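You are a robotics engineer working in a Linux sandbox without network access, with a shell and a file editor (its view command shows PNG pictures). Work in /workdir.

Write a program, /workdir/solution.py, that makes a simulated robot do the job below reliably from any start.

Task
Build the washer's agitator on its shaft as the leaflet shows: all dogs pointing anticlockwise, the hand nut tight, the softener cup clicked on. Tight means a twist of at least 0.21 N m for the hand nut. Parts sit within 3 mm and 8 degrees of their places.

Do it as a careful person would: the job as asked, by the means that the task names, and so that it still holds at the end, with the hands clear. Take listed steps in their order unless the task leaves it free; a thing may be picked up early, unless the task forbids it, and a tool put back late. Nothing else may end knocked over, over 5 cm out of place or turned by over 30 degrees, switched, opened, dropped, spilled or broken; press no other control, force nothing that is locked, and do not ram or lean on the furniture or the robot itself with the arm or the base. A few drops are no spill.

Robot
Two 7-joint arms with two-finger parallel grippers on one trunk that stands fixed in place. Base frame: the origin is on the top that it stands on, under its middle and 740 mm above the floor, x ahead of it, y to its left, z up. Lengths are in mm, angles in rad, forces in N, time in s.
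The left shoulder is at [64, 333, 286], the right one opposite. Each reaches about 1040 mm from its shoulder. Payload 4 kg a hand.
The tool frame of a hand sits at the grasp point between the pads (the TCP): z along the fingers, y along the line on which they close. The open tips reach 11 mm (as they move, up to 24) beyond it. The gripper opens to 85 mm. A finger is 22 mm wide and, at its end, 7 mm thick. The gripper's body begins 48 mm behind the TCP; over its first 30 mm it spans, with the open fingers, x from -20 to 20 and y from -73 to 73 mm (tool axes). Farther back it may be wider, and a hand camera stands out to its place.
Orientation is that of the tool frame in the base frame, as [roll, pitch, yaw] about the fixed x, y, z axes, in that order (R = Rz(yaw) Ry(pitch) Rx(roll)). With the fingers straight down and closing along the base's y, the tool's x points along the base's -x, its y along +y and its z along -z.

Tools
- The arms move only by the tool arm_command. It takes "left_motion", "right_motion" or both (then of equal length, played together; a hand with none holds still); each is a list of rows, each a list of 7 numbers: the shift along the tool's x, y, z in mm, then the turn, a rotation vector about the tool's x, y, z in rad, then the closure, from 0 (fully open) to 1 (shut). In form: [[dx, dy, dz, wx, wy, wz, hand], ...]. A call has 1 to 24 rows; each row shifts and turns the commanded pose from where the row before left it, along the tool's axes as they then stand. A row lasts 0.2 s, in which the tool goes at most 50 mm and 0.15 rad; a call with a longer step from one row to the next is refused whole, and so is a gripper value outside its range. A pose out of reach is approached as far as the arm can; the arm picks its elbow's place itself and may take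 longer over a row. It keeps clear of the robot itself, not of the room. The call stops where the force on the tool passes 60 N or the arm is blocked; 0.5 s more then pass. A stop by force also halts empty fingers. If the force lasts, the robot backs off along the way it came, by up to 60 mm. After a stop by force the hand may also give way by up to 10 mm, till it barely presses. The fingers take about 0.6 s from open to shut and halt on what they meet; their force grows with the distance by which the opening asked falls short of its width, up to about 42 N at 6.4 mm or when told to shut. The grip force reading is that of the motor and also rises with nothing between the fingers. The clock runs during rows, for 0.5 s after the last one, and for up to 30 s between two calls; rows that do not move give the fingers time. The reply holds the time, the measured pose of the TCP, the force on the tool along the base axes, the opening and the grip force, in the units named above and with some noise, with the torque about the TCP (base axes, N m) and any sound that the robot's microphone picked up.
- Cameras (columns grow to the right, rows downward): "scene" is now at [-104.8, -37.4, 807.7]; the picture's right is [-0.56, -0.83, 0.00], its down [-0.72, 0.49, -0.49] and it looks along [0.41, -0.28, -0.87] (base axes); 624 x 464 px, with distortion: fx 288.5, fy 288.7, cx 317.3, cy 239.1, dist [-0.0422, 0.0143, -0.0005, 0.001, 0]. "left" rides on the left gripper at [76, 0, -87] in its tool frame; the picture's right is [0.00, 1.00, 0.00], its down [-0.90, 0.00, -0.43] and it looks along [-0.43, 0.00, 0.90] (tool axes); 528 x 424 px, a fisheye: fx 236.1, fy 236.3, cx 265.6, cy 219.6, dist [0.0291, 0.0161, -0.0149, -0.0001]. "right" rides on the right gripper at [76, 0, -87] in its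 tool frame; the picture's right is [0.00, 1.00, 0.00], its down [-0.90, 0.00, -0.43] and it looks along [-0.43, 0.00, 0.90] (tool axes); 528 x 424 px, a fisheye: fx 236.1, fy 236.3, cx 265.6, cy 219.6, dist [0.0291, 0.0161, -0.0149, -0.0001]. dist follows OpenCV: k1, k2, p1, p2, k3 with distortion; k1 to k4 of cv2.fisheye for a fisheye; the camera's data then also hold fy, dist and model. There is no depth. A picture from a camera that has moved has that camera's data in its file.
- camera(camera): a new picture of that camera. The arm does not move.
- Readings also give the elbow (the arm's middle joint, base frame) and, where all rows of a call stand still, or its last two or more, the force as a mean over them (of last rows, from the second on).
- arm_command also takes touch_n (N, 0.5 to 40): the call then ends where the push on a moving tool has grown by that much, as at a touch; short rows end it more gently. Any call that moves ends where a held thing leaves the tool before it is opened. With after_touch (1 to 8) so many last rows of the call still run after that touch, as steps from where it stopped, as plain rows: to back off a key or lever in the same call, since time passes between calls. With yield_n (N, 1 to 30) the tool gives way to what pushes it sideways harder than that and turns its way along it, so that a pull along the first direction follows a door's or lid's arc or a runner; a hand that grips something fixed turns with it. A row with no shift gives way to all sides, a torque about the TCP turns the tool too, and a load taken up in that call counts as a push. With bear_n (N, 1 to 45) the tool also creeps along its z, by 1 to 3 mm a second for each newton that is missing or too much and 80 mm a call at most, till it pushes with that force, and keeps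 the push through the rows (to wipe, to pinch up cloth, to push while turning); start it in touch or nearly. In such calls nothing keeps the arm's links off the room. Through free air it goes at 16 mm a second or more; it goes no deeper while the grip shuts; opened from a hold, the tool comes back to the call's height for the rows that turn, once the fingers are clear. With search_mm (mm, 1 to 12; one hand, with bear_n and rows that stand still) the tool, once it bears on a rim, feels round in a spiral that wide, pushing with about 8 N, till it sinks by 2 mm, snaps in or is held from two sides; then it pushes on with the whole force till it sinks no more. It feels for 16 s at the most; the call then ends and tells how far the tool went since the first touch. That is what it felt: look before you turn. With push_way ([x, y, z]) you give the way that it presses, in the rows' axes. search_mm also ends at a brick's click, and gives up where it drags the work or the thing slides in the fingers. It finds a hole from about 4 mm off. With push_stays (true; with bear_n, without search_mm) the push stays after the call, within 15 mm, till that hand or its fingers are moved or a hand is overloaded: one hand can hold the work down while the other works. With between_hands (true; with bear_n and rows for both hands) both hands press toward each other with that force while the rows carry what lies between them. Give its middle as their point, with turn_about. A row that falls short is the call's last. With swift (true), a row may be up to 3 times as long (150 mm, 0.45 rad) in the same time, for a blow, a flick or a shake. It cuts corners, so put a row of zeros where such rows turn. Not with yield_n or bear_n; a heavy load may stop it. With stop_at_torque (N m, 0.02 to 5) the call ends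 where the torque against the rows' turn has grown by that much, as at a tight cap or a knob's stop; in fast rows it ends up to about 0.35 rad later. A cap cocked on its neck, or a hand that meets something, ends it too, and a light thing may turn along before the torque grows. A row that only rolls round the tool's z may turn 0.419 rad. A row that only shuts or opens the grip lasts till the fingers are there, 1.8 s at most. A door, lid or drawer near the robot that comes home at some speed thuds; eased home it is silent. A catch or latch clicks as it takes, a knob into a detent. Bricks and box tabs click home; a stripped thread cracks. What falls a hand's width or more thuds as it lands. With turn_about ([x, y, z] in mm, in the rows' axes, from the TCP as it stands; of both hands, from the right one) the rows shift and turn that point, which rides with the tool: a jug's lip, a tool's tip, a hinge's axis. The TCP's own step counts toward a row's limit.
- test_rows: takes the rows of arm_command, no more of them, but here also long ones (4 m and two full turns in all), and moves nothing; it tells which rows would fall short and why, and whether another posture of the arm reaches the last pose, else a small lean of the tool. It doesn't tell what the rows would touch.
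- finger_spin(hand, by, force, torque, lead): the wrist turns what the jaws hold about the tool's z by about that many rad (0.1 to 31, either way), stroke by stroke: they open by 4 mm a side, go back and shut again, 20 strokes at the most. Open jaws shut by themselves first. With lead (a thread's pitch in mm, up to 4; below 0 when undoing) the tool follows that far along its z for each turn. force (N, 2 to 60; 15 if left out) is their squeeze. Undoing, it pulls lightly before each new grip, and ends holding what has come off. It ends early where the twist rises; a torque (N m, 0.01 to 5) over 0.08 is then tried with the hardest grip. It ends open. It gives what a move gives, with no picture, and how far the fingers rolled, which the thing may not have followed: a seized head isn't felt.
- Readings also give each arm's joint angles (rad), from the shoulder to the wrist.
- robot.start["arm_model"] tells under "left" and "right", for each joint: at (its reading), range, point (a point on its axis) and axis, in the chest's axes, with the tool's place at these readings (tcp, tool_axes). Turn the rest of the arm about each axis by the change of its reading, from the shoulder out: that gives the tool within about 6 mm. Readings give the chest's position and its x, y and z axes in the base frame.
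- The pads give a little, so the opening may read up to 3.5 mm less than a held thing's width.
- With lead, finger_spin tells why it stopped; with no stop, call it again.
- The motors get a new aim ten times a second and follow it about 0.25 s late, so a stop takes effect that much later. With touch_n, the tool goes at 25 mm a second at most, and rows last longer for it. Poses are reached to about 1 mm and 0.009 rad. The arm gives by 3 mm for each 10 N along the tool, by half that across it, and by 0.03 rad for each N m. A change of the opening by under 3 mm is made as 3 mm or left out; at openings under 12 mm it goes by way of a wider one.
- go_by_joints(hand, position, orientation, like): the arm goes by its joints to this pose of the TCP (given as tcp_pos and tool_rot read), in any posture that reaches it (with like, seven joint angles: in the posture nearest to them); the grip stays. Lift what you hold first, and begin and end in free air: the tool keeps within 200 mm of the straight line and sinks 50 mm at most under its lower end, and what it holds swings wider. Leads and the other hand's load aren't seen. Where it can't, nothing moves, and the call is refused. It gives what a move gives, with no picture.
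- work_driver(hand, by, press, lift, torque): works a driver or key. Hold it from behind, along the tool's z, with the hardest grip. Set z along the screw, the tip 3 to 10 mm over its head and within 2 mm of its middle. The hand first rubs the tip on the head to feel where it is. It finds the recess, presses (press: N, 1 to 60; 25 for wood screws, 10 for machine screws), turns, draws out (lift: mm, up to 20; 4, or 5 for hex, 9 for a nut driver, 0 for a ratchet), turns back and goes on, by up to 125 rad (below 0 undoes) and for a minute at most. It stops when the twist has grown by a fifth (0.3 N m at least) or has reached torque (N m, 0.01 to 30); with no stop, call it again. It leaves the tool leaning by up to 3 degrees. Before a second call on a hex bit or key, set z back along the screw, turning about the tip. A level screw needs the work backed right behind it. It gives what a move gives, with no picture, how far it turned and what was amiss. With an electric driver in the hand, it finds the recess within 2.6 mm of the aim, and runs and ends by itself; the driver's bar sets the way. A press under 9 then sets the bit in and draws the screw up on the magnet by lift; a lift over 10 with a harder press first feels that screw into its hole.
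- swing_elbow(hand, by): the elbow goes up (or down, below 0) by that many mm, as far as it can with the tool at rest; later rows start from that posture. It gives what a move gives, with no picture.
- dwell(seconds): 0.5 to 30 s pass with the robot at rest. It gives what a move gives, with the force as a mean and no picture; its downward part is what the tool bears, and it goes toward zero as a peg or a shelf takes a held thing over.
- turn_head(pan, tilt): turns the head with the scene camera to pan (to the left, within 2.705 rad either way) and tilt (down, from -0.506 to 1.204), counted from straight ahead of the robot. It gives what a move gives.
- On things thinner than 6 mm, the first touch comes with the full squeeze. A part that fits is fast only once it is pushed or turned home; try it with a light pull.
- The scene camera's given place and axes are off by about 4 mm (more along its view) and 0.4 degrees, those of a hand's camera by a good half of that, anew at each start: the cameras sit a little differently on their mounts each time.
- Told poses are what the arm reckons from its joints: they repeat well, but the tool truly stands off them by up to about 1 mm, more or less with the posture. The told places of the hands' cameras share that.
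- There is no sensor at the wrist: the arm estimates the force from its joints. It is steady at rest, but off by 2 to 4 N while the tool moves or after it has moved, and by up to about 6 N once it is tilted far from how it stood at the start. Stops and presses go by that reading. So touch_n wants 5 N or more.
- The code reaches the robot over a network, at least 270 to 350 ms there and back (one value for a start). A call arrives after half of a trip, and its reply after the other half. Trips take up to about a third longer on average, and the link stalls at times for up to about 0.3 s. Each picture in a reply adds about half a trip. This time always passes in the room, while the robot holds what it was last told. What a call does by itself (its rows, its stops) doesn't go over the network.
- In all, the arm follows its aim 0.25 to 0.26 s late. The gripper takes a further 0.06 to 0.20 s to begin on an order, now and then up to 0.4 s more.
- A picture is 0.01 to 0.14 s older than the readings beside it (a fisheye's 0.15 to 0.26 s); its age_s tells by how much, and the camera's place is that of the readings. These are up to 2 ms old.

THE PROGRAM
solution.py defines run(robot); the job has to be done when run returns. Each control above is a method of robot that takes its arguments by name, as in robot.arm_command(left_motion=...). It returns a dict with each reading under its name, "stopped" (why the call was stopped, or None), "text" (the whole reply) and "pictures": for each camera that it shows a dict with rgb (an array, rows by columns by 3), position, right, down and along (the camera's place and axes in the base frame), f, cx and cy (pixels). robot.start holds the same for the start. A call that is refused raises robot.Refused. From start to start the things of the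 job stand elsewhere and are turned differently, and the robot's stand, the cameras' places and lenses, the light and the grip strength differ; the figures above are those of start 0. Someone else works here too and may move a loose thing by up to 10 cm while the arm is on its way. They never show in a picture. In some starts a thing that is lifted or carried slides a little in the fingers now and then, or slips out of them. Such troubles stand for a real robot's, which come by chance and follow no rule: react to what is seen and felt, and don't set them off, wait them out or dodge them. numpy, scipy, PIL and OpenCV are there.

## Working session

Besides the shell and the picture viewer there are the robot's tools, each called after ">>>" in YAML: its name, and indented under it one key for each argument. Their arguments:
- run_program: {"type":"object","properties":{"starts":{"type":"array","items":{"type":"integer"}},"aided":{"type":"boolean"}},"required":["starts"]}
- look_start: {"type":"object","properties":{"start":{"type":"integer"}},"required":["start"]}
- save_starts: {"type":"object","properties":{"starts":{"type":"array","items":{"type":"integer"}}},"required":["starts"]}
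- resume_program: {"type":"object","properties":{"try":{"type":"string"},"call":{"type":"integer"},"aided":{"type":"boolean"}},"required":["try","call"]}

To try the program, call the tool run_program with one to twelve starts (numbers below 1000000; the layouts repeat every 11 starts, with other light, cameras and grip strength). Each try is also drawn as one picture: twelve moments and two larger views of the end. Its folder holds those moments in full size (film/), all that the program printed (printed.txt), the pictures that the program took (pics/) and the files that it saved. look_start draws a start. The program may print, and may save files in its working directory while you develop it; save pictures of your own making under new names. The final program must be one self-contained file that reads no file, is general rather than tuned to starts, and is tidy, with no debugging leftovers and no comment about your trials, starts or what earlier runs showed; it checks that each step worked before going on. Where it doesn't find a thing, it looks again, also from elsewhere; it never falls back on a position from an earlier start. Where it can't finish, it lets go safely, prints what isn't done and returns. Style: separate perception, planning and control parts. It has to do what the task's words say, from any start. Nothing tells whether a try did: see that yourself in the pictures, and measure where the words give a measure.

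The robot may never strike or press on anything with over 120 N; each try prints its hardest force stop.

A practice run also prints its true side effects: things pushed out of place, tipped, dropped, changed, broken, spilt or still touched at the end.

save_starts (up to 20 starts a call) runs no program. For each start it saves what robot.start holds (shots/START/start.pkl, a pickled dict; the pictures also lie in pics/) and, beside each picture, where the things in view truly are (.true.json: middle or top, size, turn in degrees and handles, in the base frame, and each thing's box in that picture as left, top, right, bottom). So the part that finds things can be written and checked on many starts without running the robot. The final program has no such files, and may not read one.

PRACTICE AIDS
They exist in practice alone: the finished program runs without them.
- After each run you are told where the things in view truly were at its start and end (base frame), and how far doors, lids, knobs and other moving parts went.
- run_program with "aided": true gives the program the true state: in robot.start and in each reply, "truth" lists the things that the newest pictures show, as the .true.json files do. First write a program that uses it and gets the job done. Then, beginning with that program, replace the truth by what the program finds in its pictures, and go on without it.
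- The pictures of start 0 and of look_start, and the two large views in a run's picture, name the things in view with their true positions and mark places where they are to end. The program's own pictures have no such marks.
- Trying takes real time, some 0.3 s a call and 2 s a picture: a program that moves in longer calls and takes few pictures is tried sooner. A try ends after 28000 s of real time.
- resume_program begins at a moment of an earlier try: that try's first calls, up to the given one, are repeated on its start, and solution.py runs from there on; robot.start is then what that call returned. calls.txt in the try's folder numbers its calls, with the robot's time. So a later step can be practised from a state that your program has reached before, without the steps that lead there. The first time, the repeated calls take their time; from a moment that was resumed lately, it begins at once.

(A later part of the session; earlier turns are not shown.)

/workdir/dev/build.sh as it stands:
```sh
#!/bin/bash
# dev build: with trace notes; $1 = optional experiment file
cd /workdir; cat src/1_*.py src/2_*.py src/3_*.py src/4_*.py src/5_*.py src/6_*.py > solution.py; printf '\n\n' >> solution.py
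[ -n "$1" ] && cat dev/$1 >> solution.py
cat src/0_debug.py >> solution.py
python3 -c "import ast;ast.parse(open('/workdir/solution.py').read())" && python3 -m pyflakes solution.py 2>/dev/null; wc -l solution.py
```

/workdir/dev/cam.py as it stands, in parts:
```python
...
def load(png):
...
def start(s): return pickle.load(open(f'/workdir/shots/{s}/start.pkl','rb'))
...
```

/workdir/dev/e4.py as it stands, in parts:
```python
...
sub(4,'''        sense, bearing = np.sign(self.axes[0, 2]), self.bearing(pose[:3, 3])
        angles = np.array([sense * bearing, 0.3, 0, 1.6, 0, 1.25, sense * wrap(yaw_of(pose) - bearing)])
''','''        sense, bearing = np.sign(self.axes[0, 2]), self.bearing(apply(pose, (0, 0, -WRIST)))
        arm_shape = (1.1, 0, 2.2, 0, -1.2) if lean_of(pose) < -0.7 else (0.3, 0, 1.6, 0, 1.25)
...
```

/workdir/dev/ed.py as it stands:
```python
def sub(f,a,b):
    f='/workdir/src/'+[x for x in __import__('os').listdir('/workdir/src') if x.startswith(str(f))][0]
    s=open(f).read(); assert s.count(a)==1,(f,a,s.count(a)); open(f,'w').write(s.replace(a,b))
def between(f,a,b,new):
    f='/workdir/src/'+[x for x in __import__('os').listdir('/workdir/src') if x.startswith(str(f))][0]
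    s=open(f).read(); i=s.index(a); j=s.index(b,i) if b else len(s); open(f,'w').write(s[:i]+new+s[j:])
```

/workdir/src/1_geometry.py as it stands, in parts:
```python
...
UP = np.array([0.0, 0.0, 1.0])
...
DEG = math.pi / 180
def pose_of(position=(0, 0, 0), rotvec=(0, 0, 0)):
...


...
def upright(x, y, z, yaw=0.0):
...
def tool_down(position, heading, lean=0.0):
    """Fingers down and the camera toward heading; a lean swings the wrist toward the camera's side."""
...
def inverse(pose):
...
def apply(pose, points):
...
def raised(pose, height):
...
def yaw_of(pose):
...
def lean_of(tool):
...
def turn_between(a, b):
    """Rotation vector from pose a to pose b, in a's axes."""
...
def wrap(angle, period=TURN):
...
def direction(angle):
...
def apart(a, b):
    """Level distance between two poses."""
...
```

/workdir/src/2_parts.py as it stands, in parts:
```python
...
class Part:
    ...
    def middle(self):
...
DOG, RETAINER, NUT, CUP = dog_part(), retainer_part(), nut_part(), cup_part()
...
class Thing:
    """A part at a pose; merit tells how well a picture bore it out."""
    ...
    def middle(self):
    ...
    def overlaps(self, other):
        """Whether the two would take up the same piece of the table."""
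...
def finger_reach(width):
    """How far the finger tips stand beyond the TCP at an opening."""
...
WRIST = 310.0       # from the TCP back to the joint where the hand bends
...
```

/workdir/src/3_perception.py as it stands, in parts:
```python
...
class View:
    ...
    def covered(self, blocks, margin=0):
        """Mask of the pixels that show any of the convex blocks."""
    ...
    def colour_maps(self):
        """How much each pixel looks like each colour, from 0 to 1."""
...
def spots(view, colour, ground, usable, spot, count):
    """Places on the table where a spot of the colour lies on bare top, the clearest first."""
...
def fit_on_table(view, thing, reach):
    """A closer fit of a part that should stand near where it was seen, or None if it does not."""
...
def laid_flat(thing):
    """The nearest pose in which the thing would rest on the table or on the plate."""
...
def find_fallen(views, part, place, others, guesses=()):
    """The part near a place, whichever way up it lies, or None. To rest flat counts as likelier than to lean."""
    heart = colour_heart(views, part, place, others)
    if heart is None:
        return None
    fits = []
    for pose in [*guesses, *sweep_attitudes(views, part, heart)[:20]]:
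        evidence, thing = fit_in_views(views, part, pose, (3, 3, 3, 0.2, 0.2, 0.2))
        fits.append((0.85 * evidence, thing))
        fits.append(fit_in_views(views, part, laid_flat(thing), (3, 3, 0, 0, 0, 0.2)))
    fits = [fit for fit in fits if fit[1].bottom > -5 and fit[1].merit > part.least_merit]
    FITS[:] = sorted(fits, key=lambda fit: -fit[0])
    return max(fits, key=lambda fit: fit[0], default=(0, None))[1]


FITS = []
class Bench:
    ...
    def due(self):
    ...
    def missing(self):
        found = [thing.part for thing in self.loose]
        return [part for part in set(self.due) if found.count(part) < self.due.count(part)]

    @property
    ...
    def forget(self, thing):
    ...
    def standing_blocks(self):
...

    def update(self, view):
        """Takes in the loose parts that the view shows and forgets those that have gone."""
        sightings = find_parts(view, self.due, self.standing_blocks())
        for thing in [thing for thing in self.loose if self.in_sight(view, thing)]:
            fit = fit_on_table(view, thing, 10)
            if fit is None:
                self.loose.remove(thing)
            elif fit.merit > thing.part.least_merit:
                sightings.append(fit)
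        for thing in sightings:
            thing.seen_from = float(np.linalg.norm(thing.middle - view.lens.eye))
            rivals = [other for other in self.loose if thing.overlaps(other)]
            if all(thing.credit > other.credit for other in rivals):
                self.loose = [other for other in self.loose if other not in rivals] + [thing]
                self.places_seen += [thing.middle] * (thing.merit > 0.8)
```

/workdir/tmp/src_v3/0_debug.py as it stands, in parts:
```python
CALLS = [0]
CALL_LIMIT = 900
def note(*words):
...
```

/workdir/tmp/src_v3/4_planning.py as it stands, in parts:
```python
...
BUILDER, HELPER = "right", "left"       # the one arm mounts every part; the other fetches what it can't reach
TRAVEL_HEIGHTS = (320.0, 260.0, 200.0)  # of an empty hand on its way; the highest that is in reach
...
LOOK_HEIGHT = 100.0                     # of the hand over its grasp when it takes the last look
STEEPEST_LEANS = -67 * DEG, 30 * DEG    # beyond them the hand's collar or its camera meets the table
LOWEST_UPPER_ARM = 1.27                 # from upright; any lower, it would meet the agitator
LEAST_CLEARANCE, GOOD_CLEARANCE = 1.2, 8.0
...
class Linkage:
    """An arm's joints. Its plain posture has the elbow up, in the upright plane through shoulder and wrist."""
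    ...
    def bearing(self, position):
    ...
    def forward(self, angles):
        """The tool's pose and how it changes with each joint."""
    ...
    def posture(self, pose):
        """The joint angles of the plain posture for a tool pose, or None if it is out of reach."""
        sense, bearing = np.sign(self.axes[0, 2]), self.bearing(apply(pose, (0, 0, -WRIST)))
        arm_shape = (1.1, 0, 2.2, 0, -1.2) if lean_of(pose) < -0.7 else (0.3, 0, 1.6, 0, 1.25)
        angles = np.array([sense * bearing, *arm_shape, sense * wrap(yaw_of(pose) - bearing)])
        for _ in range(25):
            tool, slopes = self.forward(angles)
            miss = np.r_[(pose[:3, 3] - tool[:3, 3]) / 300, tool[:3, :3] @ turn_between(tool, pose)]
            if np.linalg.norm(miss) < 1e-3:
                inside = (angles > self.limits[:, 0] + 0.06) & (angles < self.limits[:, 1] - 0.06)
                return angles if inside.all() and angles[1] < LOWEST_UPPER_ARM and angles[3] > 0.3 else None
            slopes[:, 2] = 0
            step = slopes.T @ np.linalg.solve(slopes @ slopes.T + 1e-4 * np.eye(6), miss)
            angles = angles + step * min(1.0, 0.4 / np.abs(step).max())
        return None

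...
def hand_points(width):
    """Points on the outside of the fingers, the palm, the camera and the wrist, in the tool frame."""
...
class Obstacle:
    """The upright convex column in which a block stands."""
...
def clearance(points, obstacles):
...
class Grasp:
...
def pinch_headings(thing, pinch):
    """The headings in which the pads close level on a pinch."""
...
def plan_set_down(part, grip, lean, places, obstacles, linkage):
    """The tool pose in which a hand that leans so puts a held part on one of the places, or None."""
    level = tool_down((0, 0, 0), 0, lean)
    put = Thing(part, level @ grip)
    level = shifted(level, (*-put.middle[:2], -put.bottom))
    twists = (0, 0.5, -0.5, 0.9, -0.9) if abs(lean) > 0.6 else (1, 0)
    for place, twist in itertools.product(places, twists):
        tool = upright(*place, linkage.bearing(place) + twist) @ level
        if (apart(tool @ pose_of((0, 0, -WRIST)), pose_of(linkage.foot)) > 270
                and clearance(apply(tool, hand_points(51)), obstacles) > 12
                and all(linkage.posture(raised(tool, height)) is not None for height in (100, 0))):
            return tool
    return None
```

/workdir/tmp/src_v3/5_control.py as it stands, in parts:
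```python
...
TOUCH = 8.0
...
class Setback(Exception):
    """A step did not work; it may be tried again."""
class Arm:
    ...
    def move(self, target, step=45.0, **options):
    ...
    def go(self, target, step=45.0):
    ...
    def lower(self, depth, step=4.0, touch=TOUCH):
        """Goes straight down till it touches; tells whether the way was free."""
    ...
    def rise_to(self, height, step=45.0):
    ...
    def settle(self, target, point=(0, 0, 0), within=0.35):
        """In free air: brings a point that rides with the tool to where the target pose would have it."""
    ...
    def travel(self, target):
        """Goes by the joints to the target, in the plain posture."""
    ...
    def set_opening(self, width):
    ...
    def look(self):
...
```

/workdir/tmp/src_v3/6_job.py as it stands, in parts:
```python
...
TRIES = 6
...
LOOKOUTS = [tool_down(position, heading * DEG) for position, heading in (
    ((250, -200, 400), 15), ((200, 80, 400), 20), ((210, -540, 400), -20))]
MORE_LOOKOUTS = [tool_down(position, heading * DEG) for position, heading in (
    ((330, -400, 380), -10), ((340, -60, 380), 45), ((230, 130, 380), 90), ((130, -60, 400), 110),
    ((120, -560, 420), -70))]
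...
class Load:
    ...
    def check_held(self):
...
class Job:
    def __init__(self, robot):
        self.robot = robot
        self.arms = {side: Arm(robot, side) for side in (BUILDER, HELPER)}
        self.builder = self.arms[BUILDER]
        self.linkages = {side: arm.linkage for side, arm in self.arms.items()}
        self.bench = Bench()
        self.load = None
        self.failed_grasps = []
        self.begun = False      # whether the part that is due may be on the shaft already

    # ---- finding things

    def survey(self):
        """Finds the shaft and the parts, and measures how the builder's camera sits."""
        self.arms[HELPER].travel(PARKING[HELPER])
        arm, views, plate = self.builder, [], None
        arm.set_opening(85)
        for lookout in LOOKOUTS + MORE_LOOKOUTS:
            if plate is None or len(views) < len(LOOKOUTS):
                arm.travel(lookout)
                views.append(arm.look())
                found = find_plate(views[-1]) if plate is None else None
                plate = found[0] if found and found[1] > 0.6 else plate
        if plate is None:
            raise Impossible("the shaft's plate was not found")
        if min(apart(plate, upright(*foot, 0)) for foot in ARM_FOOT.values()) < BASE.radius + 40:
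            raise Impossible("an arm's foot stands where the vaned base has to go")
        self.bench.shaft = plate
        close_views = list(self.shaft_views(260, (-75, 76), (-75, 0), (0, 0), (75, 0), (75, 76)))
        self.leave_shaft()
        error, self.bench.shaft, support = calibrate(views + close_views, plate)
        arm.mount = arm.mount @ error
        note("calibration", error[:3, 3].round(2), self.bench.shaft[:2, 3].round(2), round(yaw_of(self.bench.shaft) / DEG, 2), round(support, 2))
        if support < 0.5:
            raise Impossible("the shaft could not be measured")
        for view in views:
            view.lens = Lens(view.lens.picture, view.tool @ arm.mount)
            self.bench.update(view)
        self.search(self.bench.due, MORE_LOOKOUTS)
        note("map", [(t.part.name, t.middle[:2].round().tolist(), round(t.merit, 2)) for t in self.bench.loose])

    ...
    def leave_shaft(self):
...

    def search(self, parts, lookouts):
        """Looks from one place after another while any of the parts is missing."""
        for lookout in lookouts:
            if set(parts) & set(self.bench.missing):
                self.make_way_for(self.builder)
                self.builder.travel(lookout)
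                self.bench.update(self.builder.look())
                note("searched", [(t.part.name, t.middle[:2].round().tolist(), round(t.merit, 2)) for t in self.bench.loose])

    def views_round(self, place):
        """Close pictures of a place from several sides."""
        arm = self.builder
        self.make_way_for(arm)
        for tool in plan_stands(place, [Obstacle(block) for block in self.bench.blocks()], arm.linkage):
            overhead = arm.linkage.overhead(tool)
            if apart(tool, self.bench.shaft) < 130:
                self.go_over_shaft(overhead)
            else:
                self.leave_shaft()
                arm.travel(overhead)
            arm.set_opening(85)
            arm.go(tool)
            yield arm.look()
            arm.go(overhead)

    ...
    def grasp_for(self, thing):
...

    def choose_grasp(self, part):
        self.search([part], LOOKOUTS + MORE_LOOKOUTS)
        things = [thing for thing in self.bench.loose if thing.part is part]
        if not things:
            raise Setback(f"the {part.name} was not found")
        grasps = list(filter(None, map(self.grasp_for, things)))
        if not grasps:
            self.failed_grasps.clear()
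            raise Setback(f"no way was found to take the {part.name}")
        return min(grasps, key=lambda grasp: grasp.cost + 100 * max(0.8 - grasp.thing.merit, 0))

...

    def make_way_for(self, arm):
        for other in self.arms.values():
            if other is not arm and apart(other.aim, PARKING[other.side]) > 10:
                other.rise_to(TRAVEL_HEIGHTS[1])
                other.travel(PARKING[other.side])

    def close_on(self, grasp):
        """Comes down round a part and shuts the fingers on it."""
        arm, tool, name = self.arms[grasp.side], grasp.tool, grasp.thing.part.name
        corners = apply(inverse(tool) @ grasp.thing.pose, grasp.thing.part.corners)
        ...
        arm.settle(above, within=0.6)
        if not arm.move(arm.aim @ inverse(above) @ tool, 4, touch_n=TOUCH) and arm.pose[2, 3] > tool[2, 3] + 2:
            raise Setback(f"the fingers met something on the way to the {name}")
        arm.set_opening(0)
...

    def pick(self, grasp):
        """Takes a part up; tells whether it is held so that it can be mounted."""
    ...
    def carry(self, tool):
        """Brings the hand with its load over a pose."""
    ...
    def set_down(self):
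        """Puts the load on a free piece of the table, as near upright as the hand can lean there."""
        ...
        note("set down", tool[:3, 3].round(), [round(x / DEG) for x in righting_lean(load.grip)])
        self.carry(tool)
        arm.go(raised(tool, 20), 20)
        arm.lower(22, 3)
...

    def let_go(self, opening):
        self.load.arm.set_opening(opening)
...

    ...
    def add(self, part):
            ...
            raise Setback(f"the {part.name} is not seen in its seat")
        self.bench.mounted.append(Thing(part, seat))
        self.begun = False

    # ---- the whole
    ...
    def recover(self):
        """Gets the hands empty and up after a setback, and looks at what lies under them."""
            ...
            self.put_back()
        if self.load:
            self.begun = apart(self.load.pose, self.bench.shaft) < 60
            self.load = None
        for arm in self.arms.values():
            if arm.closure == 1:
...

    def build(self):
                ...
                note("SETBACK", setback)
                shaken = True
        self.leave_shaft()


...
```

```bash
cd /workdir/dev; cat t30.py; cat t29.py | head -40; python3 - <<'EOF'
from lib import *
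st=pickle.load(open('/workdir/shots/0/start.pkl','rb')); L=Linkage(st,'right'); print(L.limits.tolist())
def solve(pose,angles):
    for _ in range(40):
        tool, slopes = L.forward(angles)
        miss = np.r_[(pose[:3, 3] - tool[:3, 3]) / 300, tool[:3, :3] @ turn_between(tool, pose)]
        if np.linalg.norm(miss) < 1e-3: return angles
        slopes[:, 2] = 0
        step = slopes.T @ np.linalg.solve(slopes @ slopes.T + 1e-4 * np.eye(6), miss)
        angles = angles + step * min(1.0, 0.4 / np.abs(step).max())
for r in (300,400,500,600):
  for tw in (0,.5,.9,1.3,1.7):
    p=L.foot+r*direction(.3); out=[]
    for h in (9,260):
      pose=tool_down(p+UP*h,.3+tw,-67*DEG); b=L.bearing(apply(pose,(0,0,-WRIST))); sense=np.sign(L.axes[0,2])
      for shape in ((1.1,0,2.2,0,-1.2),(0.3,0,1.6,0,1.25)):
        a=solve(pose,np.array([sense*b,*shape,sense*wrap(yaw_of(pose)-b)])); out.append(None if a is None else a[[1,3,4,5,6]].round(1).tolist())
    print(r,tw,*out)
EOF
```

```text
from lib import *
for s in range(11):
    if s==4: continue
    st=pickle.load(open(f'/workdir/shots/{s}/start.pkl','rb'))
    LK={k:Linkage(st,k) for k in ('left','right')}
    T=[Thing(NAMES[q['name']],truepose(q)) for q in truth(s)]
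    b=Bench(); b.shaft=upright(200,-250,0,0); b.mounted=[Thing(p,upright(200,-250,p.seat)) for p in (BASE,RING,AUGER,CAM)]
    b.places_seen=[t.middle for t in T]; b.loose=[t for t in T if t.part in (DOG,RETAINER,NUT,CUP)]
    obs=[Obstacle(x) for x in b.blocks()]; P=free_places(21,obs,Obstacle(b.table),LK)
    grip=inverse(tool_down((0,0,18),0,-67*DEG))
    out=[]
    for k in LK:
        t0=time.time(); t=plan_set_down(DOG,grip,-67*DEG,P,obs,LK[k]); out.append((k,t is not None and (t[:2,3].round().tolist(),round(wrap(yaw_of(t)-LK[k].bearing(t[:3,3])),1),round(-Obstacle(b.table).level_gaps(t[None,:3,3])[0]),LK[k].posture(t).round(1).tolist()),round(time.time()-t0,1)))
    print(s,len(T),len(P),out)
from lib import *
st=pickle.load(open('/workdir/shots/8/start.pkl','rb'))
LK={s:Linkage(st,s) for s in ('left','right')}
b=Bench(); b.shaft=upright(200,-250,0,0); b.mounted=[Thing(p,upright(200,-250,p.seat)) for p in (BASE,RING,AUGER,CAM)]
b.places_seen=[np.array(p) for p in ([400,200,0],[400,-500,0],[120,200,0])]
obs=[Obstacle(x) for x in b.blocks()]
def lying(part,x,y,yaw,tip,roll=0):
    t=Thing(part,upright(0,0,0,yaw*DEG)@pose_of(rotvec=(0,tip*DEG,0))@upright(0,0,0,roll*DEG)); t.pose=shifted(t.pose,(x-t.middle[0],y-t.middle[1],-t.bottom)); return t
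for nm,t in [('mast',lying(DOG,68,-62,179,0)),('plate',lying(DOG,234,-115,99,0)),('A',lying(DOG,300,0,30,90,-9.8)),('B',lying(DOG,300,0,30,-90,14.5)),('Aback',lying(DOG,300,0,230,90,-9.8)),('ud',lying(DOG,300,0,30,180)),('nutside',lying(NUT,342,-173,100,90)),('nutud',lying(NUT,342,-173,100,180)),('retud',lying(RETAINER,342,0,100,180)),('cupside',lying(CUP,342,0,100,90)),('base',lying(BASE,342,80,100,116)),('aug',lying(AUGER,30,130,0,0))]:
    t0=time.time(); g=next(plan_grasps(t,obs,LK,lambda g:True),None)
    if g is None: print(nm,None); continue
    grip=inverse(g.tool)@t.pose; ll,tl=righting_lean(grip); t1=time.time()
    sd=plan_set_down(t.part,grip,free_places(t.part.radius,obs,Obstacle(b.table),LK),obs,LK[g.side])
    print(nm,g.side,'hd',round(yaw_of(g.tool)/DEG),'lean',round(math.asin(-g.tool[2,0])/DEG),'w',g.width,g.opening,'cost',round(g.cost,1),'pinch in tool',apply(grip,[p for p in t.part.pinches if p.width==g.width][0].point).round(1),'last',round(ll/DEG),round(tl/DEG),'place',sd is not None and sd[:3,3].round(),round(t1-t0,1),round(time.time()-t1,1),[s[:3,3].round().tolist() for s in plan_stands(t.middle,obs,LK['right'])])
for r in (460,480,500,520,540,560,600,640,680):
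    L=LK['left']; t=tool_down(L.foot+r*direction(-.9)+UP*18,-.9,-67*DEG); q=L.posture(t); print(r,q is not None and q.round(2),[L.posture(raised(t,h)) is not None for h in (50,100,180,240,300)])
P=free_places(21,obs,Obstacle(b.table),LK); print(len(P),np.linalg.norm(P-LK['left'].foot,axis=1).max())
[[-3.05433, 3.05433], [-2.19911, 2.19911], [-3.05433, 3.05433], [0.03491, 2.53073], [-3.05433, 3.05433], [-2.04204, 2.04204], [-3.05433, 3.05433]]
300 0 [2.4, 2.8, -0.6, -3.2, -0.6] [2.4, 2.8, -0.6, -3.2, -0.6] None None
300 0.5 [1.6, 2.6, 1.3, -1.3, 1.1] [1.6, 2.6, -1.9, 1.3, 4.3] [0.3, 2.8, 1.8, -1.2, -0.1] [0.3, 2.8, -1.4, 1.2, 3.0]
300 0.9 [1.3, 2.4, 1.7, -1.0, 0.5] [1.3, 2.4, -1.4, 1.0, 3.7] [0.4, 2.4, 2.1, -1.3, -0.3] [0.4, 2.4, -1.1, 1.3, 2.8]
300 1.3 [1.2, 2.1, 2.1, -1.1, 0.1] [1.2, 2.1, -1.0, 1.1, 3.2] [0.5, 2.1, 2.3, -1.5, -0.4] [0.5, 2.1, -0.9, 1.5, 2.7]
300 1.7 [1.2, 1.8, 2.4, -1.3, -0.1] [1.2, 1.8, -0.7, 1.3, 3.0] [0.6, 1.9, 2.5, -1.7, -0.4] [0.6, 1.9, -0.7, 1.7, 2.7]
400 0 [1.7, 2.7, 0.0, -2.4, 0.0] [1.7, 2.7, 0.0, -2.4, 0.0] [0.2, 2.9, 0.0, -1.1, -0.0] [0.2, 2.9, 0.0, -1.1, -0.0]
400 0.5 [1.4, 2.5, 1.1, -1.5, 0.7] [1.4, 2.5, -2.1, 1.5, 3.8] [0.3, 2.6, 1.4, -1.1, -0.3] [0.3, 2.6, -1.8, 1.1, 2.9]
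400 0.9 [1.2, 2.2, 1.6, -1.2, 0.3] [1.2, 2.2, -1.6, 1.2, 3.4] [0.4, 2.3, 1.9, -1.3, -0.5] [0.4, 2.3, -1.3, 1.3, 2.7]
400 1.3 [1.2, 1.8, 2.0, -1.2, -0.1] [1.2, 1.8, -1.1, 1.2, 3.0] [0.6, 1.9, 2.1, -1.5, -0.6] [0.6, 1.9, -1.0, 1.5, 2.6]
400 1.7 [1.2, 1.5, 2.4, -1.4, -0.3] [1.2, 1.5, -0.8, 1.4, 2.8] [0.8, 1.6, 2.3, -1.7, -0.6] [0.8, 1.6, -0.8, 1.7, 2.5]
500 0 [1.4, 2.5, 0.0, -1.8, 0.0] [1.4, 2.5, 0.0, -1.8, 0.0] [0.3, 2.6, 0.0, -0.9, -0.0] [0.3, 2.6, 0.0, -0.9, -0.0]
500 0.5 [1.2, 2.3, 0.9, -1.4, 0.3] [1.2, 2.3, -2.2, 1.4, 3.5] [0.4, 2.3, 1.2, -1.0, -0.4] [0.4, 2.3, -2.0, 1.0, 2.8]
500 0.9 [1.2, 1.9, 1.5, -1.2, -0.0] [1.2, 1.9, -1.6, 1.2, 3.1] [0.6, 2.0, 1.7, -1.2, -0.6] [0.6, 2.0, -1.4, 1.2, 2.5]
500 1.3 [1.2, 1.6, 2.0, -1.3, -0.3] [1.2, 1.6, -1.1, 1.3, 2.8] [0.7, 1.6, 2.1, -1.5, -0.8] [0.7, 1.6, -1.1, 1.5, 2.4]
500 1.7 [1.4, 1.1, 2.3, -1.6, -0.5] [1.4, 1.1, -0.9, 1.6, 2.6] [0.9, 1.2, 2.2, -1.8, -0.8] [0.9, 1.2, -0.9, 1.8, 2.3]
600 0 [1.2, 2.2, 0.0, -1.4, 0.0] [1.2, 2.2, 0.0, -1.4, 0.0] [0.4, 2.3, 0.0, -0.7, -0.0] [0.4, 2.3, 0.0, -0.7, -0.0]
600 0.5 [1.2, 2.0, 0.9, -1.2, 0.0] [1.2, 2.0, -2.3, 1.2, 3.2] [0.5, 2.1, 1.2, -0.9, -0.5] [0.5, 2.1, -2.0, 0.9, 2.6]
600 0.9 [1.2, 1.7, 1.5, -1.1, -0.3] [1.2, 1.7, -1.6, 1.1, 2.8] [0.7, 1.7, 1.7, -1.2, -0.8] [0.7, 1.7, -1.4, 1.2, 2.3]
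600 1.3 [1.3, 1.2, 2.0, -1.4, -0.6] [1.3, 1.2, -1.2, 1.4, 2.5] [0.9, 1.3, 2.0, -1.5, -1.0] [0.9, 1.3, -1.1, 1.5, 2.2]
600 1.7 [1.6, 0.5, 2.2, -1.8, -0.9] [1.6, 0.5, -0.9, 1.8, 2.3] [1.2, 0.6, 2.1, -2.0, -1.1] [1.2, 0.6, -1.0, 2.0, 2.0]
```

```bash
cd /workdir/dev; cat > t34.py <<'EOF'
from lib import *
st=pickle.load(open('/workdir/shots/0/start.pkl','rb')); L=Linkage(st,'right')
def solve(pose,angles):
    for _ in range(40):
        tool, slopes = L.forward(angles)
        miss = np.r_[(pose[:3, 3] - tool[:3, 3]) / 300, tool[:3, :3] @ turn_between(tool, pose)]
        if np.linalg.norm(miss) < 1e-3: return angles
        slopes[:, 2] = 0
        step = slopes.T @ np.linalg.solve(slopes @ slopes.T + 1e-4 * np.eye(6), miss)
        angles = angles + step * min(1.0, 0.4 / np.abs(step).max())
for r in (350,450,550,620):
  for tw in (0,.5,.9,1.3,1.7):
    p=L.foot+r*direction(.3); out=[]; h=260
    pose=tool_down(p+UP*h,.3+tw,-67*DEG); b=L.bearing(apply(pose,(0,0,-WRIST))); sense=np.sign(L.axes[0,2])
    q0=L.posture(tool_down(p+UP*h,.3+tw))
    for shape in ((1.1,0,2.2,0,-1.2),(0.3,0,1.6,0,1.25)):
        a=solve(pose,np.array([sense*b,*shape,sense*wrap(yaw_of(pose)-b)]))
        if a is None: out.append(None); continue
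        P=np.array([L.forward(q0+s*(a-q0))[0][:3,3] for s in np.linspace(0,1,21)])-pose[:3,3]
        out.append((a[4:].round(1).tolist(),'dev',round(np.linalg.norm(P,axis=1).max()),'sink',round(-P[:,2].min()),'rise',round(P[:,2].max())))
    print(r,tw,*out)
EOF
python3 t34.py; grep -h -B2 -A12 "set down" ../runs/033_start44/trace.txt | grep -v look | cut -c1-220 | head -60
```

```text
350 0 ([0.0, -1.3, 0.0], 'dev', 113, 'sink', 97, 'rise', 0) ([0.0, -1.3, 0.0], 'dev', 113, 'sink', 97, 'rise', 0)
350 0.5 ([1.5, -1.2, -0.2], 'dev', 231, 'sink', 64, 'rise', 0) ([-1.6, 1.2, 3.0], 'dev', 120, 'sink', 41, 'rise', 0)
350 0.9 ([1.9, -1.3, -0.4], 'dev', 276, 'sink', 34, 'rise', 0) ([-1.2, 1.3, 2.8], 'dev', 91, 'sink', 43, 'rise', 0)
350 1.3 ([2.2, -1.5, -0.5], 'dev', 317, 'sink', 15, 'rise', 33) ([-0.9, 1.5, 2.7], 'dev', 70, 'sink', 40, 'rise', 0)
350 1.7 ([2.4, -1.7, -0.5], 'dev', 360, 'sink', 9, 'rise', 76) ([-0.7, 1.7, 2.6], 'dev', 51, 'sink', 32, 'rise', 0)
450 0 ([0.0, -1.0, -0.0], 'dev', 94, 'sink', 75, 'rise', 0) ([0.0, -1.0, -0.0], 'dev', 94, 'sink', 75, 'rise', 0)
450 0.5 ([1.2, -1.0, -0.3], 'dev', 207, 'sink', 46, 'rise', 0) ([-1.9, 1.0, 2.8], 'dev', 131, 'sink', 31, 'rise', 8)
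450 0.9 ([1.8, -1.2, -0.5], 'dev', 274, 'sink', 16, 'rise', 3) ([-1.4, 1.2, 2.6], 'dev', 89, 'sink', 40, 'rise', 0)
450 1.3 ([2.1, -1.5, -0.7], 'dev', 326, 'sink', 7, 'rise', 56) ([-1.0, 1.5, 2.5], 'dev', 69, 'sink', 41, 'rise', 0)
450 1.7 ([2.3, -1.8, -0.7], 'dev', 378, 'sink', 3, 'rise', 112) ([-0.8, 1.8, 2.4], 'dev', 50, 'sink', 35, 'rise', 0)
550 0 ([0.0, -0.8, -0.0], 'dev', 90, 'sink', 67, 'rise', 0) ([0.0, -0.8, -0.0], 'dev', 90, 'sink', 67, 'rise', 0)
550 0.5 ([1.2, -0.9, -0.5], 'dev', 207, 'sink', 33, 'rise', 0) ([-2.0, 0.9, 2.7], 'dev', 137, 'sink', 25, 'rise', 18)
550 0.9 ([1.7, -1.2, -0.7], 'dev', 288, 'sink', 13, 'rise', 28) ([-1.4, 1.2, 2.4], 'dev', 85, 'sink', 38, 'rise', 0)
550 1.3 ([2.0, -1.5, -0.9], 'dev', 349, 'sink', 6, 'rise', 94) ([-1.1, 1.5, 2.3], 'dev', 65, 'sink', 42, 'rise', 0)
550 1.7 ([2.2, -1.9, -1.0], 'dev', 410, 'sink', 3, 'rise', 170) ([-0.9, 1.9, 2.2], 'dev', 48, 'sink', 37, 'rise', 0)
620 0 ([0.0, -0.7, -0.0], 'dev', 93, 'sink', 62, 'rise', 0) ([0.0, -0.7, -0.0], 'dev', 93, 'sink', 62, 'rise', 0)
620 0.5 ([1.2, -0.9, -0.6], 'dev', 222, 'sink', 26, 'rise', 0) ([-2.0, 0.9, 2.6], 'dev', 140, 'sink', 22, 'rise', 28)
620 0.9 ([1.7, -1.2, -0.9], 'dev', 311, 'sink', 11, 'rise', 54) ([-1.4, 1.2, 2.3], 'dev', 80, 'sink', 35, 'rise', 0)
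620 1.3 ([2.0, -1.5, -1.0], 'dev', 374, 'sink', 6, 'rise', 133) ([-1.1, 1.5, 2.1], 'dev', 61, 'sink', 42, 'rise', 0)
620 1.7 ([2.1, -2.0, -1.3], 'dev', 448, 'sink', 2, 'rise', 246) ([-1.1, 2.0, 1.9], 'dev', 47, 'sink', 36, 'rise', 0)
    187 r 340.3 [306.0, 216.9, 28.6] [3.141, 0.347, -2.259] F [3.0, -0.5, 2.8] w 27.5 23.7 q [1.2, 0.8, 0.0, 1.7, 0.3, 0.3, 2.6] 
    188 r 341.5 [306.3, 216.6, 48.7] [3.141, 0.347, -2.259] F [1.9, 0.3, -0.2] w 27.5 23.3 q [1.2, 0.8, 0.0, 1.7, 0.3, 0.4, 2.6] 
set down [181.  24.  15.] [-67, 0]
carry [65, 66, 66, 67, 67, 67, 67, 66, 66, 65, 64, 63, 61, 60, 59, 57, 56, 54]
    189 r 347.6 [196.7, 37.5, 62.2] [-3.142, -0.745, 2.702] F [4.1, 0.7, 1.1] w 27.5 24.2 q [0.5, 0.8, -0.2, 1.9, -0.7, 0.9, 2.5] 
    190 r 350.5 [181.1, 24.1, 54.4] [-3.133, -1.169, 2.178] F [1.7, -2.3, -1.2] w 27.5 23.8 q [-0.2, 1.3, -0.7, 2.2, -1.1, 0.4, 3.0] 
    191 r 351.6 [180.8, 24.0, 34.9] [-3.133, -1.169, 2.178] F [1.9, -1.0, 0.6] w 27.5 23.7 q [-0.2, 1.4, -0.8, 2.2, -1.0, 0.3, 3.0] 
    192 r 354.2 [180.7, 24.5, 19.5] [-3.136, -1.167, 2.18] F [3.2, -1.1, 1.3] w 27.5 23.6 q [-0.2, 1.5, -0.8, 2.2, -0.7, 0.3, 2.8] {'touch_n': 8.0} stopped in row 8 (right hand): the force on the tool changed by as much 
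    193 r 356.0 [180.5, 24.5, 19.5] [-3.135, -1.169, 2.18] F [2.7, -1.2, 0.4] w 40.5 0.0 q [-0.2, 1.5, -0.8, 2.2, -0.7, 0.3, 2.8] 
    194 r 357.7 [180.4, 24.5, 75.4] [-3.136, -1.168, 2.18] F [0.9, -1.6, -0.7] w 40.5 0.0 q [-0.3, 1.4, -0.9, 2.3, -0.7, 0.3, 2.6] 
    195 r 360.6 [180.9, 24.5, 260.1] [3.141, -0.002, 2.18] F [3.8, -2.2, 1.1] w 40.5 0.2 q [1.0, 0.2, -0.2, 1.8, 0.1, 1.1, 0.9] 
    196 r 364.2 [169.9, 40.6, 320.2] [3.14, -0.004, 1.281] F [2.4, 0.3, -1.1] w 40.5 0.1 q [1.2, 0.2, -0.1, 1.6, 0.0, 1.3, -0.0] joints
    197 r 366.1 [170.0, 40.5, 319.8] [3.14, -0.004, 1.281] F [2.6, 0.2, -1.2] w 85.2 0.0 q [1.2, 0.2, -0.1, 1.6, 0.0, 1.3, -0.0] 
    198 r 367.9 [169.7, 39.8, 129.6] [3.14, -0.002, 1.283] F [2.8, -0.8, 0.4] w 85.2 0.0 q [1.2, 0.4, -0.0, 2.0, 0.0, 0.7, -0.0] 
--
    227 r 426.4 [383.5, -228.7, 28.1] [-3.14, 0.351, -1.839] F [4.3, -0.1, 1.3] w 27.2 23.5 q [-0.2, 0.6, -0.2, 2.4, -1.3, 0.2, -0.6] 
    228 r 427.6 [383.2, -229.0, 48.4] [-3.138, 0.351, -1.838] F [3.9, 0.4, -0.7] w 27.2 23.4 q [-0.1, 0.6, -0.1, 2.4, -1.1, 0.3, -0.8] 
set down [278.  63.  15.] [-67, 0]
carry [64, 64, 65, 65, 66, 66, 66, 66, 66, 66, 66, 66, 66, 66, 84, 94, 119, 119, 120, 134, 134, 137, 137, 137, 136, 119, 116, 116, 81, 56, 55, 55]
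    229 r 434.0 [403.6, 50.6, 136.9] [3.14, -0.714, 0.841] F [0.8, -0.8, 0.1] w 27.2 23.5 q [1.2, 0.5, 0.4, 2.3, 0.6, -0.4, -0.6] 
    230 r 437.3 [277.8, 63.2, 54.2] [3.138, -1.169, 2.002] F [0.5, 0.0, -1.2] w 27.2 23.6 q [0.6, 1.1, 0.3, 2.1, 1.5, -1.5, 0.0] 
    231 r 438.3 [277.7, 63.1, 34.3] [3.136, -1.169, 2.002] F [0.5, -1.6, 0.6] w 27.2 24.0 q [0.6, 1.1, 0.3, 2.1, 1.5, -1.5, 0.1] 
    232 r 441.0 [277.4, 62.8, 19.3] [3.14, -1.169, 2.002] F [2.7, -1.0, 1.2] w 27.2 23.6 q [0.6, 1.2, 0.3, 2.1, 1.5, -1.5, 0.1] {'touch_n': 8.0} stopped in row 8 (right hand): the force on the tool changed by as much as 
    233 r 442.7 [277.4, 62.7, 19.3] [3.138, -1.169, 2.002] F [2.5, -0.7, 0.3] w 41.2 0.2 q [0.6, 1.2, 0.3, 2.1, 1.5, -1.5, 0.1] 
    234 r 444.3 [277.5, 63.1, 75.1] [3.14, -1.168, 2.0] F [-0.6, -1.9, -0.4] w 41.2 0.1 q [0.6, 1.0, 0.3, 2.1, 1.6, -1.5, -0.0] 
    235 r 447.2 [277.2, 63.2, 260.4] [3.14, -0.004, 1.995] F [2.2, -1.1, 0.3] w 41.2 0.2 q [1.8, 0.6, 1.3, 1.6, 2.6, -1.4, -1.7] 
    236 r 461.5 [270.3, 80.3, 319.9] [-3.141, -0.001, 1.101] F [2.2, -0.6, 2.1] w 41.2 0.1 q [1.1, 0.4, -0.0, 1.4, 0.0, 1.4, -0.0] joints
    237 r 463.1 [270.1, 80.2, 319.9] [3.141, -0.002, 1.093] F [2.3, -0.4, 2.6] w 85.2 0.1 q [1.1, 0.4, -0.0, 1.4, 0.0, 1.4, -0.0] 
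    238 r 464.9 [270.0, 79.6, 129.3] [-3.141, 0.002, 1.093] F [2.3, -0.8, 0.4] w 85.2 0.0 q [1.1, 0.6, -0.0, 1.7, 0.0, 0.9, -0.0] 
--
    265 r 519.3 [415.1, -103.1, 28.6] [3.141, 0.349, 1.548] F [3.2, 0.6, 1.0] w 27.2 23.4 q [0.8, 0.8, 0.0, 1.7, 0.3, 0.9, 0.6] 
    266 r 520.6 [415.4, -103.1, 48.9] [3.142, 0.347, 1.548] F [2.6, -1.2, 0.2] w 27.2 23.7 q [0.7, 0.8, 0.0, 1.7, 0.3, 0.9, 0.6] 
set down [335.  21.  15.] [-67, 0]
carry [65, 66, 66, 67, 67, 67, 67, 67, 66, 65, 64, 63, 61, 60, 59, 58, 56, 55]
    267 r 525.5 [334.5, 21.9, 54.5] [3.136, -1.175, 1.843] F [0.6, -1.5, -0.5] w 27.2 24.3 q [-0.5, 1.6, -1.1, 2.1, 0.2, 0.2, 1.7] 
    268 r 526.5 [335.1, 21.7, 34.6] [3.136, -1.175, 1.843] F [1.0, -1.7, -0.6] w 27.2 23.2 q [-0.5, 1.6, -1.1, 2.1, 0.3, 0.2, 1.7] 
    269 r 529.1 [335.4, 22.0, 19.2] [3.138, -1.173, 1.842] F [2.7, 0.2, 2.9] w 27.2 23.7 q [-0.5, 1.6, -1.1, 2.0, 0.3, 0.2, 1.7] {'touch_n': 8.0} stopped in row 8 (right hand): the force on the tool changed by as much as
    270 r 530.6 [335.4, 22.0, 19.2] [3.138, -1.173, 1.843] F [2.6, -0.1, 2.0] w 41.2 0.0 q [-0.5, 1.6, -1.1, 2.0, 0.3, 0.2, 1.7] 
    271 r 532.3 [334.2, 21.4, 74.9] [3.138, -1.171, 1.841] F [2.2, -2.0, 0.2] w 41.2 0.1 q [-0.5, 1.5, -1.1, 2.1, 0.2, 0.2, 1.6] 
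    272 r 535.0 [334.2, 21.4, 260.6] [3.14, -0.002, 1.84] F [2.0, 0.1, 2.2] w 41.2 0.1 q [0.4, 0.5, -0.7, 1.5, 0.3, 1.3, 0.7] 
    273 r 538.0 [329.7, 40.0, 319.8] [3.139, 0.003, 0.943] F [3.4, -1.5, 0.3] w 41.2 0.1 q [0.9, 0.4, -0.0, 1.4, 0.0, 1.4, -0.0] joints
    274 r 539.7 [329.9, 39.9, 319.4] [3.139, 0.003, 0.944] F [3.3, -1.5, 0.2] w 85.2 0.0 q [0.9, 0.4, -0.0, 1.4, 0.0, 1.4, -0.0] 
    275 r 541.6 [330.0, 40.0, 130.0] [3.141, 0.005, 0.944] F [2.6, -0.9, 1.2] w 85.2 0.0 q [0.9, 0.6, -0.0, 1.7, 0.0, 0.9, -0.0] 
FALLEN dog [330.0, 40.0, 7.0]
--
    302 r 596.9 [75.0, 119.2, 28.9] [3.138, 0.348, 0.227] F [3.1, -1.0, 0.3] w 27.5 24.2 q [1.3, 0.8, -0.1, 1.7, -0.4, 0.8, -0.8] 
    303 r 598.2 [75.4, 119.3, 48.7] [3.138, 0.348, 0.227] F [3.5, -1.6, -0.2] w 27.5 23.5 q [1.3, 0.8, -0.0, 1.7, -0.4, 0.9, -0.8] 
set down [271. 175.  15.] [-67, 0]
carry [65, 66, 67, 67, 67, 67, 67, 67, 66, 66, 64, 63, 62, 60, 59, 57, 56, 54]
    304 r 605.2 [271.3, 175.3, 54.7] [3.135, -1.171, 0.253] F [-0.8, -2.8, 1.1] w 27.5 23.9 q [1.7, 1.1, 0.0, 1.8, 1.6, 1.1, -2.9] 
    305 r 606.2 [271.4, 175.8, 35.7] [3.133, -1.171, 0.255] F [0.6, -2.1, 0.8] w 27.5 24.0 q [1.7, 1.1, 0.0, 1.8, 1.6, 1.1, -2.9] 
    306 r 608.8 [271.4, 175.7, 19.8] [3.135, -1.17, 0.253] F [-1.0, -2.7, 1.6] w 27.5 24.0 q [1.7, 1.2, 0.0, 1.8, 1.6, 1.1, -3.0] {'touch_n': 8.0} stopped in row 8 (right hand): the force on the tool changed by as much a
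    307 r 610.3 [271.6, 175.5, 19.7] [3.135, -1.17, 0.253] F [-0.5, -2.9, 0.8] w 40.5 0.0 q [1.7, 1.2, 0.0, 1.8, 1.6, 1.1, -3.0] 
    308 r 611.9 [271.3, 175.4, 74.9] [3.135, -1.167, 0.253] F [0.5, -3.3, 0.4] w 40.5 0.1 q [1.7, 1.0, 0.0, 1.9, 1.6, 1.1, -2.9] 
    309 r 614.7 [271.2, 175.9, 259.7] [-3.142, -0.005, 0.25] F [1.0, -0.5, 0.1] w 40.5 0.0 q [0.8, 0.7, -0.8, 1.1, 0.5, 1.4, -1.3] 
    310 r 619.4 [290.2, 179.7, 320.3] [3.14, 0.002, 1.145] F [3.4, -0.9, -1.2] w 40.5 0.0 q [1.1, 0.6, -0.0, 0.9, 0.0, 1.6, -0.0] joints
    311 r 621.2 [289.8, 179.8, 319.8] [3.14, 0.002, 1.145] F [3.2, -0.6, -0.7] w 85.2 0.1 q [1.1, 0.6, -0.0, 0.9, 0.0, 1.6, -0.0] 
    312 r 623.1 [290.2, 180.5, 129.6] [3.14, 0.003, 1.145] F [1.7, -0.9, 1.6] w 85.2 0.1 q [1.1, 0.8, -0.0, 1.3, 0.0, 1.1, -0.0] 
FALLEN dog [290.0, 180.0, 7.0]
--
```

```bash
cd /workdir/dev; cat > e2.py <<'EOF'
from ed import *
sub(4,'''        arm_shape = (1.1, 0, 2.2, 0, -1.2) if lean_of(pose) < -0.7 else (0.3, 0, 1.6, 0, 1.25)
        angles = np.array([sense * bearing, *arm_shape, sense * wrap(yaw_of(pose) - bearing)])
''','''        angles = np.array([sense * bearing, 0.3, 0, 1.6, 0, 1.25, sense * wrap(yaw_of(pose) - bearing)])
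''')
between(4,"    twists = (0, 0.5, -0.5, 0.9, -0.9)",None,'''    twists = (1.3, -1.3, 1.7, -1.7, 0.9, -0.9, 2, -2) if abs(lean) > SLIGHT_LEAN else (1, 0)
    for place, twist in itertools.product(places, twists):
        tool = upright(*place, linkage.bearing(place) + twist) @ level
        if (apart(tool @ pose_of((0, 0, -WRIST)), pose_of(linkage.foot)) > 270
                and clearance(apply(tool, hand_points(51)), obstacles) > 12
                and all(linkage.posture(raised(tool, height)) is not None for height in (0, TRAVEL_HEIGHTS[1]))):
            return tool
    return None
''')
sub(4,"LOWEST_UPPER_ARM = 1.27 ","SLIGHT_LEAN = 36 * DEG                  # beyond it the hand leans sideways only, and gets there by the joints\nLOWEST_UPPER_ARM = 1.27 ")
sub(3,"fit[1].merit > part.least_merit]","fit[1].merit > 0.55]")
sub(3,'''    def update(self, view):
''','''    def known(self, part):
        return [thing for thing in self.loose if thing.part is part]

    def colour_spots(self, view, part):
        """Places at which the view shows the part's colour on nothing that is known."""
        maps = view.colour_maps()
        blocks = self.standing_blocks() + [block for thing in self.loose for block in thing.blocks()]
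        return spots(view, maps[part.colour], maps["top"], view.free & (1 - view.covered(blocks, 1)), part.spot, 2)

    def examine(self, views, part, place):
        """Puts what close views show of a part at a place instead of what was known; gives the part or None."""
        known = [thing for thing in self.known(part) if np.hypot(*(thing.middle - place)[:2]) < 20]
        self.loose = [thing for thing in self.loose if thing not in known]
        thing = find_fallen(views, part, place, self.loose + self.mounted, [thing.pose for thing in known])
        if thing:
            self.loose = [other for other in self.loose
                          if other.part.colour != part.colour or not other.overlaps(thing)] + [thing]
        return thing

    def update(self, view):
''')
sub(3,'''        found = [thing.part for thing in self.loose]
        return [part for part in set(self.due) if found.count(part) < self.due.count(part)]
''','''        return [part for part in set(self.due) if len(self.known(part)) < self.due.count(part)]
''')
sub(6,'''        self.begun = False      # whether the part that is due may be on the shaft already
''','''        self.begun = False      # whether the part that is due may be on the shaft already
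        self.upset = set()      # the kinds of part that may have fallen over
        self.lost_at = []       # where such a part left the fingers
''')
sub(6,'''        self.search(self.bench.due, MORE_LOOKOUTS)
''','''        for lookout in MORE_LOOKOUTS:
            if self.bench.missing:
                self.look_from(lookout)
''')
between(6,"    def search(self, parts","    def views_round(",'''    def look_from(self, lookout):
        self.make_way_for(self.builder)
        self.leave_shaft()
        self.builder.travel(lookout)
        view = self.builder.look()
        self.bench.update(view)
        note("searched", [(t.part.name, t.middle[:2].round().tolist(), round(t.merit, 2)) for t in self.bench.loose])
        return view

    def search(self, part):
        """The known parts of a kind; while there is none, looks from one place after another."""
        for lookout in LOOKOUTS + MORE_LOOKOUTS:
            if not self.bench.known(part):
                self.look_from(lookout)
        return self.bench.known(part)

    def likely_places(self, part):
        """Where a part may lie: where it was lost, where it seems to stand, then wherever its colour shows."""
        while self.lost_at:
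            yield self.lost_at.pop()
        yield from [thing.middle for thing in self.bench.known(part)]
        for lookout in LOOKOUTS + MORE_LOOKOUTS:
            view = self.look_from(lookout)
            yield from [thing.middle for thing in self.bench.known(part)] + self.bench.colour_spots(view, part)

    def track_down(self, part):
        """Examines one likely place after another; gives the part, whichever way up, and the views of it."""
        examined = []
        for place in self.likely_places(part):
            if all(np.hypot(*(place - other)[:2]) > 20 for other in examined):
                examined.append(place)
                views = list(self.views_round(place))
                thing = self.bench.examine(views, part, place) if len(views) > 1 else None
                note("examined", part.name, place.round().tolist(), len(views), thing and (thing.middle.round(1), thing.pose[2, :3].round(2), round(thing.merit, 2), [round(f[0]) for f in FITS[:1]]))
                if thing and self.grasp_for(thing):
                    return thing, views
        raise Setback(f"the {part.name} was not found where it can be taken")

''')
between(6,"    def choose_grasp(","    def make_way_for(",'''    def choose_grasp(self, part, things):
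        grasps = list(filter(None, map(self.grasp_for, things)))
        if not grasps:
            raise Setback(f"the {part.name} was not found where it can be taken")
        return min(grasps, key=lambda grasp: grasp.cost + 100 * max(0.8 - grasp.thing.merit, 0))

    def last_look(self, grasp, views):
        """The thing as seen from over its grasp, or None if it is not there; views are earlier ones of it."""
        arm, thing = self.arms[grasp.side], grasp.thing
        if thing.standing:
            arm.set_opening(grasp.opening)
            arm.go(raised(grasp.tool, LOOK_HEIGHT))
            thing.seen_from = 1000
            self.bench.update(arm.look())
            near = [other for other in self.bench.known(thing.part) if other.seen_from < 400]
        else:
            self.hover(grasp)
            near = [self.bench.examine(views + [arm.look()], thing.part, thing.middle)]
            note("close-up", near[0] and (near[0].middle.round(1), near[0].pose[2, :3].round(2), round(near[0].merit, 2)), [(round(e), f.pose[2, :3].round(1).tolist()) for e, f in FITS[:1] + [f for f in FITS if f[1].pose[2, 0] * FITS[0][1].pose[2, 0] < -0.5][:1]])
        return next((other for other in near if other and np.linalg.norm(other.middle - thing.middle) < 14), None)

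    def approach(self, part):
        """Brings a hand over a part; gives the grasp as planned from there."""
        for _ in range(TRIES):
            if part in self.upset:
                thing, views = self.track_down(part)
                planned = self.grasp_for(thing)
            else:
                planned, views = self.choose_grasp(part, self.search(part)), []
            arm = self.arms[planned.side]
            note("approach", part.name, planned.side, planned.tool[:3, 3].round(1), round(yaw_of(planned.tool) / DEG), round(lean_of(planned.tool) / DEG), planned.width, round(planned.cost, 1), planned.for_mounting)
            self.leave_shaft()
            self.make_way_for(arm)
            self.failed_grasps.append(planned)
            overhead = arm.linkage.overhead(planned.tool)
            arm.travel(overhead)
            thing = self.last_look(planned, views)
            self.failed_grasps.remove(planned)
            grasp = thing and self.grasp_for(thing)
            if grasp and grasp.side == planned.side:
                if np.linalg.norm(turn_between(planned.tool, grasp.tool)) > 0.3:
                    arm.rise_to(overhead[2, 3])
                    arm.travel(arm.linkage.overhead(grasp.tool))
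                return grasp
            note("not there", [(t.part.name, t.middle[:2].round().tolist(), round(t.merit, 2)) for t in self.bench.loose])
            if not thing:
                self.bench.forget(planned.thing)
            arm.rise_to(overhead[2, 3])
        raise Setback(f"the {part.name} was not where it had been seen")

''')
between(6,"    def close_on(","        if not arm.move(arm.aim @ inverse(above)",'''    def hover(self, grasp):
        """Comes down till the open fingers are just short of a part; gives that pose."""
        arm = self.arms[grasp.side]
        corners = apply(inverse(grasp.tool) @ grasp.thing.pose, grasp.thing.part.corners)
        above = grasp.tool @ pose_of((0, 0, max(corners[:, 2].min() - finger_reach(grasp.width), -25) - 12))
        arm.set_opening(grasp.opening)
        arm.go(raised(above, arm.aim[2, 3] - above[2, 3]))
        arm.go(raised(above, min(arm.aim[2, 3] - above[2, 3], LOOK_HEIGHT)))
        arm.move(above, 12, touch_n=TOUCH)
        arm.settle(above, within=0.6)
        return above

    def close_on(self, grasp):
        """Comes down round a part and shuts the fingers on it."""
        arm, tool, name = self.arms[grasp.side], grasp.tool, grasp.thing.part.name
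        above = self.hover(grasp)
''')
between(6,"        self.carry(tool)\n        arm.go(raised(tool, 20), 20)","    def let_go(",'''        level = tool_down((*tool[:2, 3], TRAVEL_HEIGHTS[1]), yaw_of(tool))
        steep = abs(lean_of(tool)) > SLIGHT_LEAN
        self.carry(level if steep else tool)
        if steep:
            arm.go(level, 22)
            arm.travel(raised(tool, level[2, 3] - tool[2, 3]))
        arm.go(raised(tool, 20), 20)
        arm.lower(22, 3)
        load.check_held()
        self.bench.loose.append(Thing(load.part, laid_flat(Thing(load.part, tool @ load.grip)), seen_from=1000))
        self.let_go(min(load.width + 14, 85))
        arm.rise_to(tool[2, 3] + 60, 15)
        arm.rise_to(level[2, 3])
        arm.travel(level)

''')
sub(6,'''        if self.load:
            self.begun = apart(self.load.pose, self.bench.shaft) < 60
''','''        if self.load:
            self.begun = apart(self.load.pose, self.bench.shaft) < 60
            self.lost_at = [self.load.pose[:3, 3] * (1, 1, 0)]
''')
sub(6,'''                shaken = True
''','''                self.upset.add(part)
                shaken = True
''')
sub(6,'''        self.bench.mounted.append(Thing(part, seat))
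        self.begun = False
''','''        self.bench.mounted.append(Thing(part, seat))
        self.begun, self.lost_at = False, []
''')
EOF
python3 e2.py; cat > x_tip.py <<'EOF'
def lay(job, thing, pinch_index, sense, pick_lean, place_lean):
    """dev: tips a standing or lying part over by a controlled amount; gives the pose it was let go in"""
    global righting_lean
    part = thing.part; pinch = part.pinches[pinch_index]; arm = job.builder
    hs = list(pinch_headings(thing, pinch))
    b = arm.linkage.bearing(thing.middle)
    heading = hs[sense] if len(hs) == 2 else min(hs, key=lambda h: abs(wrap(h - b)))
    tool = tool_down(apply(thing.pose, pinch.point), heading, pick_lean * DEG) @ pose_of((0, 0, 3 - finger_reach(pinch.width)))
    if arm.linkage.posture(tool) is None or arm.linkage.overhead(tool) is None or clearance(apply(tool, hand_points(pinch.width + 10)), [Obstacle(x) for x in job.bench.blocks(but=thing)]) < 2: return None
    g = Grasp(thing, BUILDER, tool, pinch.width, pinch.width + 10, 0, False)
    job.leave_shaft(); arm.travel(arm.linkage.overhead(tool)); arm.go(raised(tool, 60))
    job.pick(g)
    old = righting_lean; righting_lean = lambda grip: (place_lean * DEG, 0)
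    try: job.set_down()
    finally: righting_lean = old
    return job.bench.loose[-1]
_add = Job.add
LAID = set()
def add(job, part):
    arm = job.builder
    if part in (DOG, NUT) and part not in LAID:
        LAID.add(part)
        for k, t in enumerate(job.bench.known(part)):
            try:
                job.leave_shaft(); job.builder.travel(tool_down(t.middle + UP * 250, arm.linkage.bearing(t.middle))); arm.go(raised(arm.aim, -110)); v = arm.look(); arm.go(raised(arm.aim, 110))
                f = fit_on_table(v, t, 10)
                if not f: continue
                t.pose = f.pose
                n = lay(job, t, 1 if t.part is DOG else 0, k % 2, 20, -67)
                note("LAID", n and (n.middle.round(1), n.pose[2, :3].round(2)))
            except (Setback, Impossible) as s:
                note("SETBACK", s); job.recover()
        job.upset.add(part)
        note("LAYING DONE")
    _add(job, part)
Job.add = add
EOF
sed -i 's/^CALL_LIMIT = 900/CALL_LIMIT = 1300/' ../src/0_debug.py; ./build.sh x_tip.py
```

```text
1966 solution.py
```

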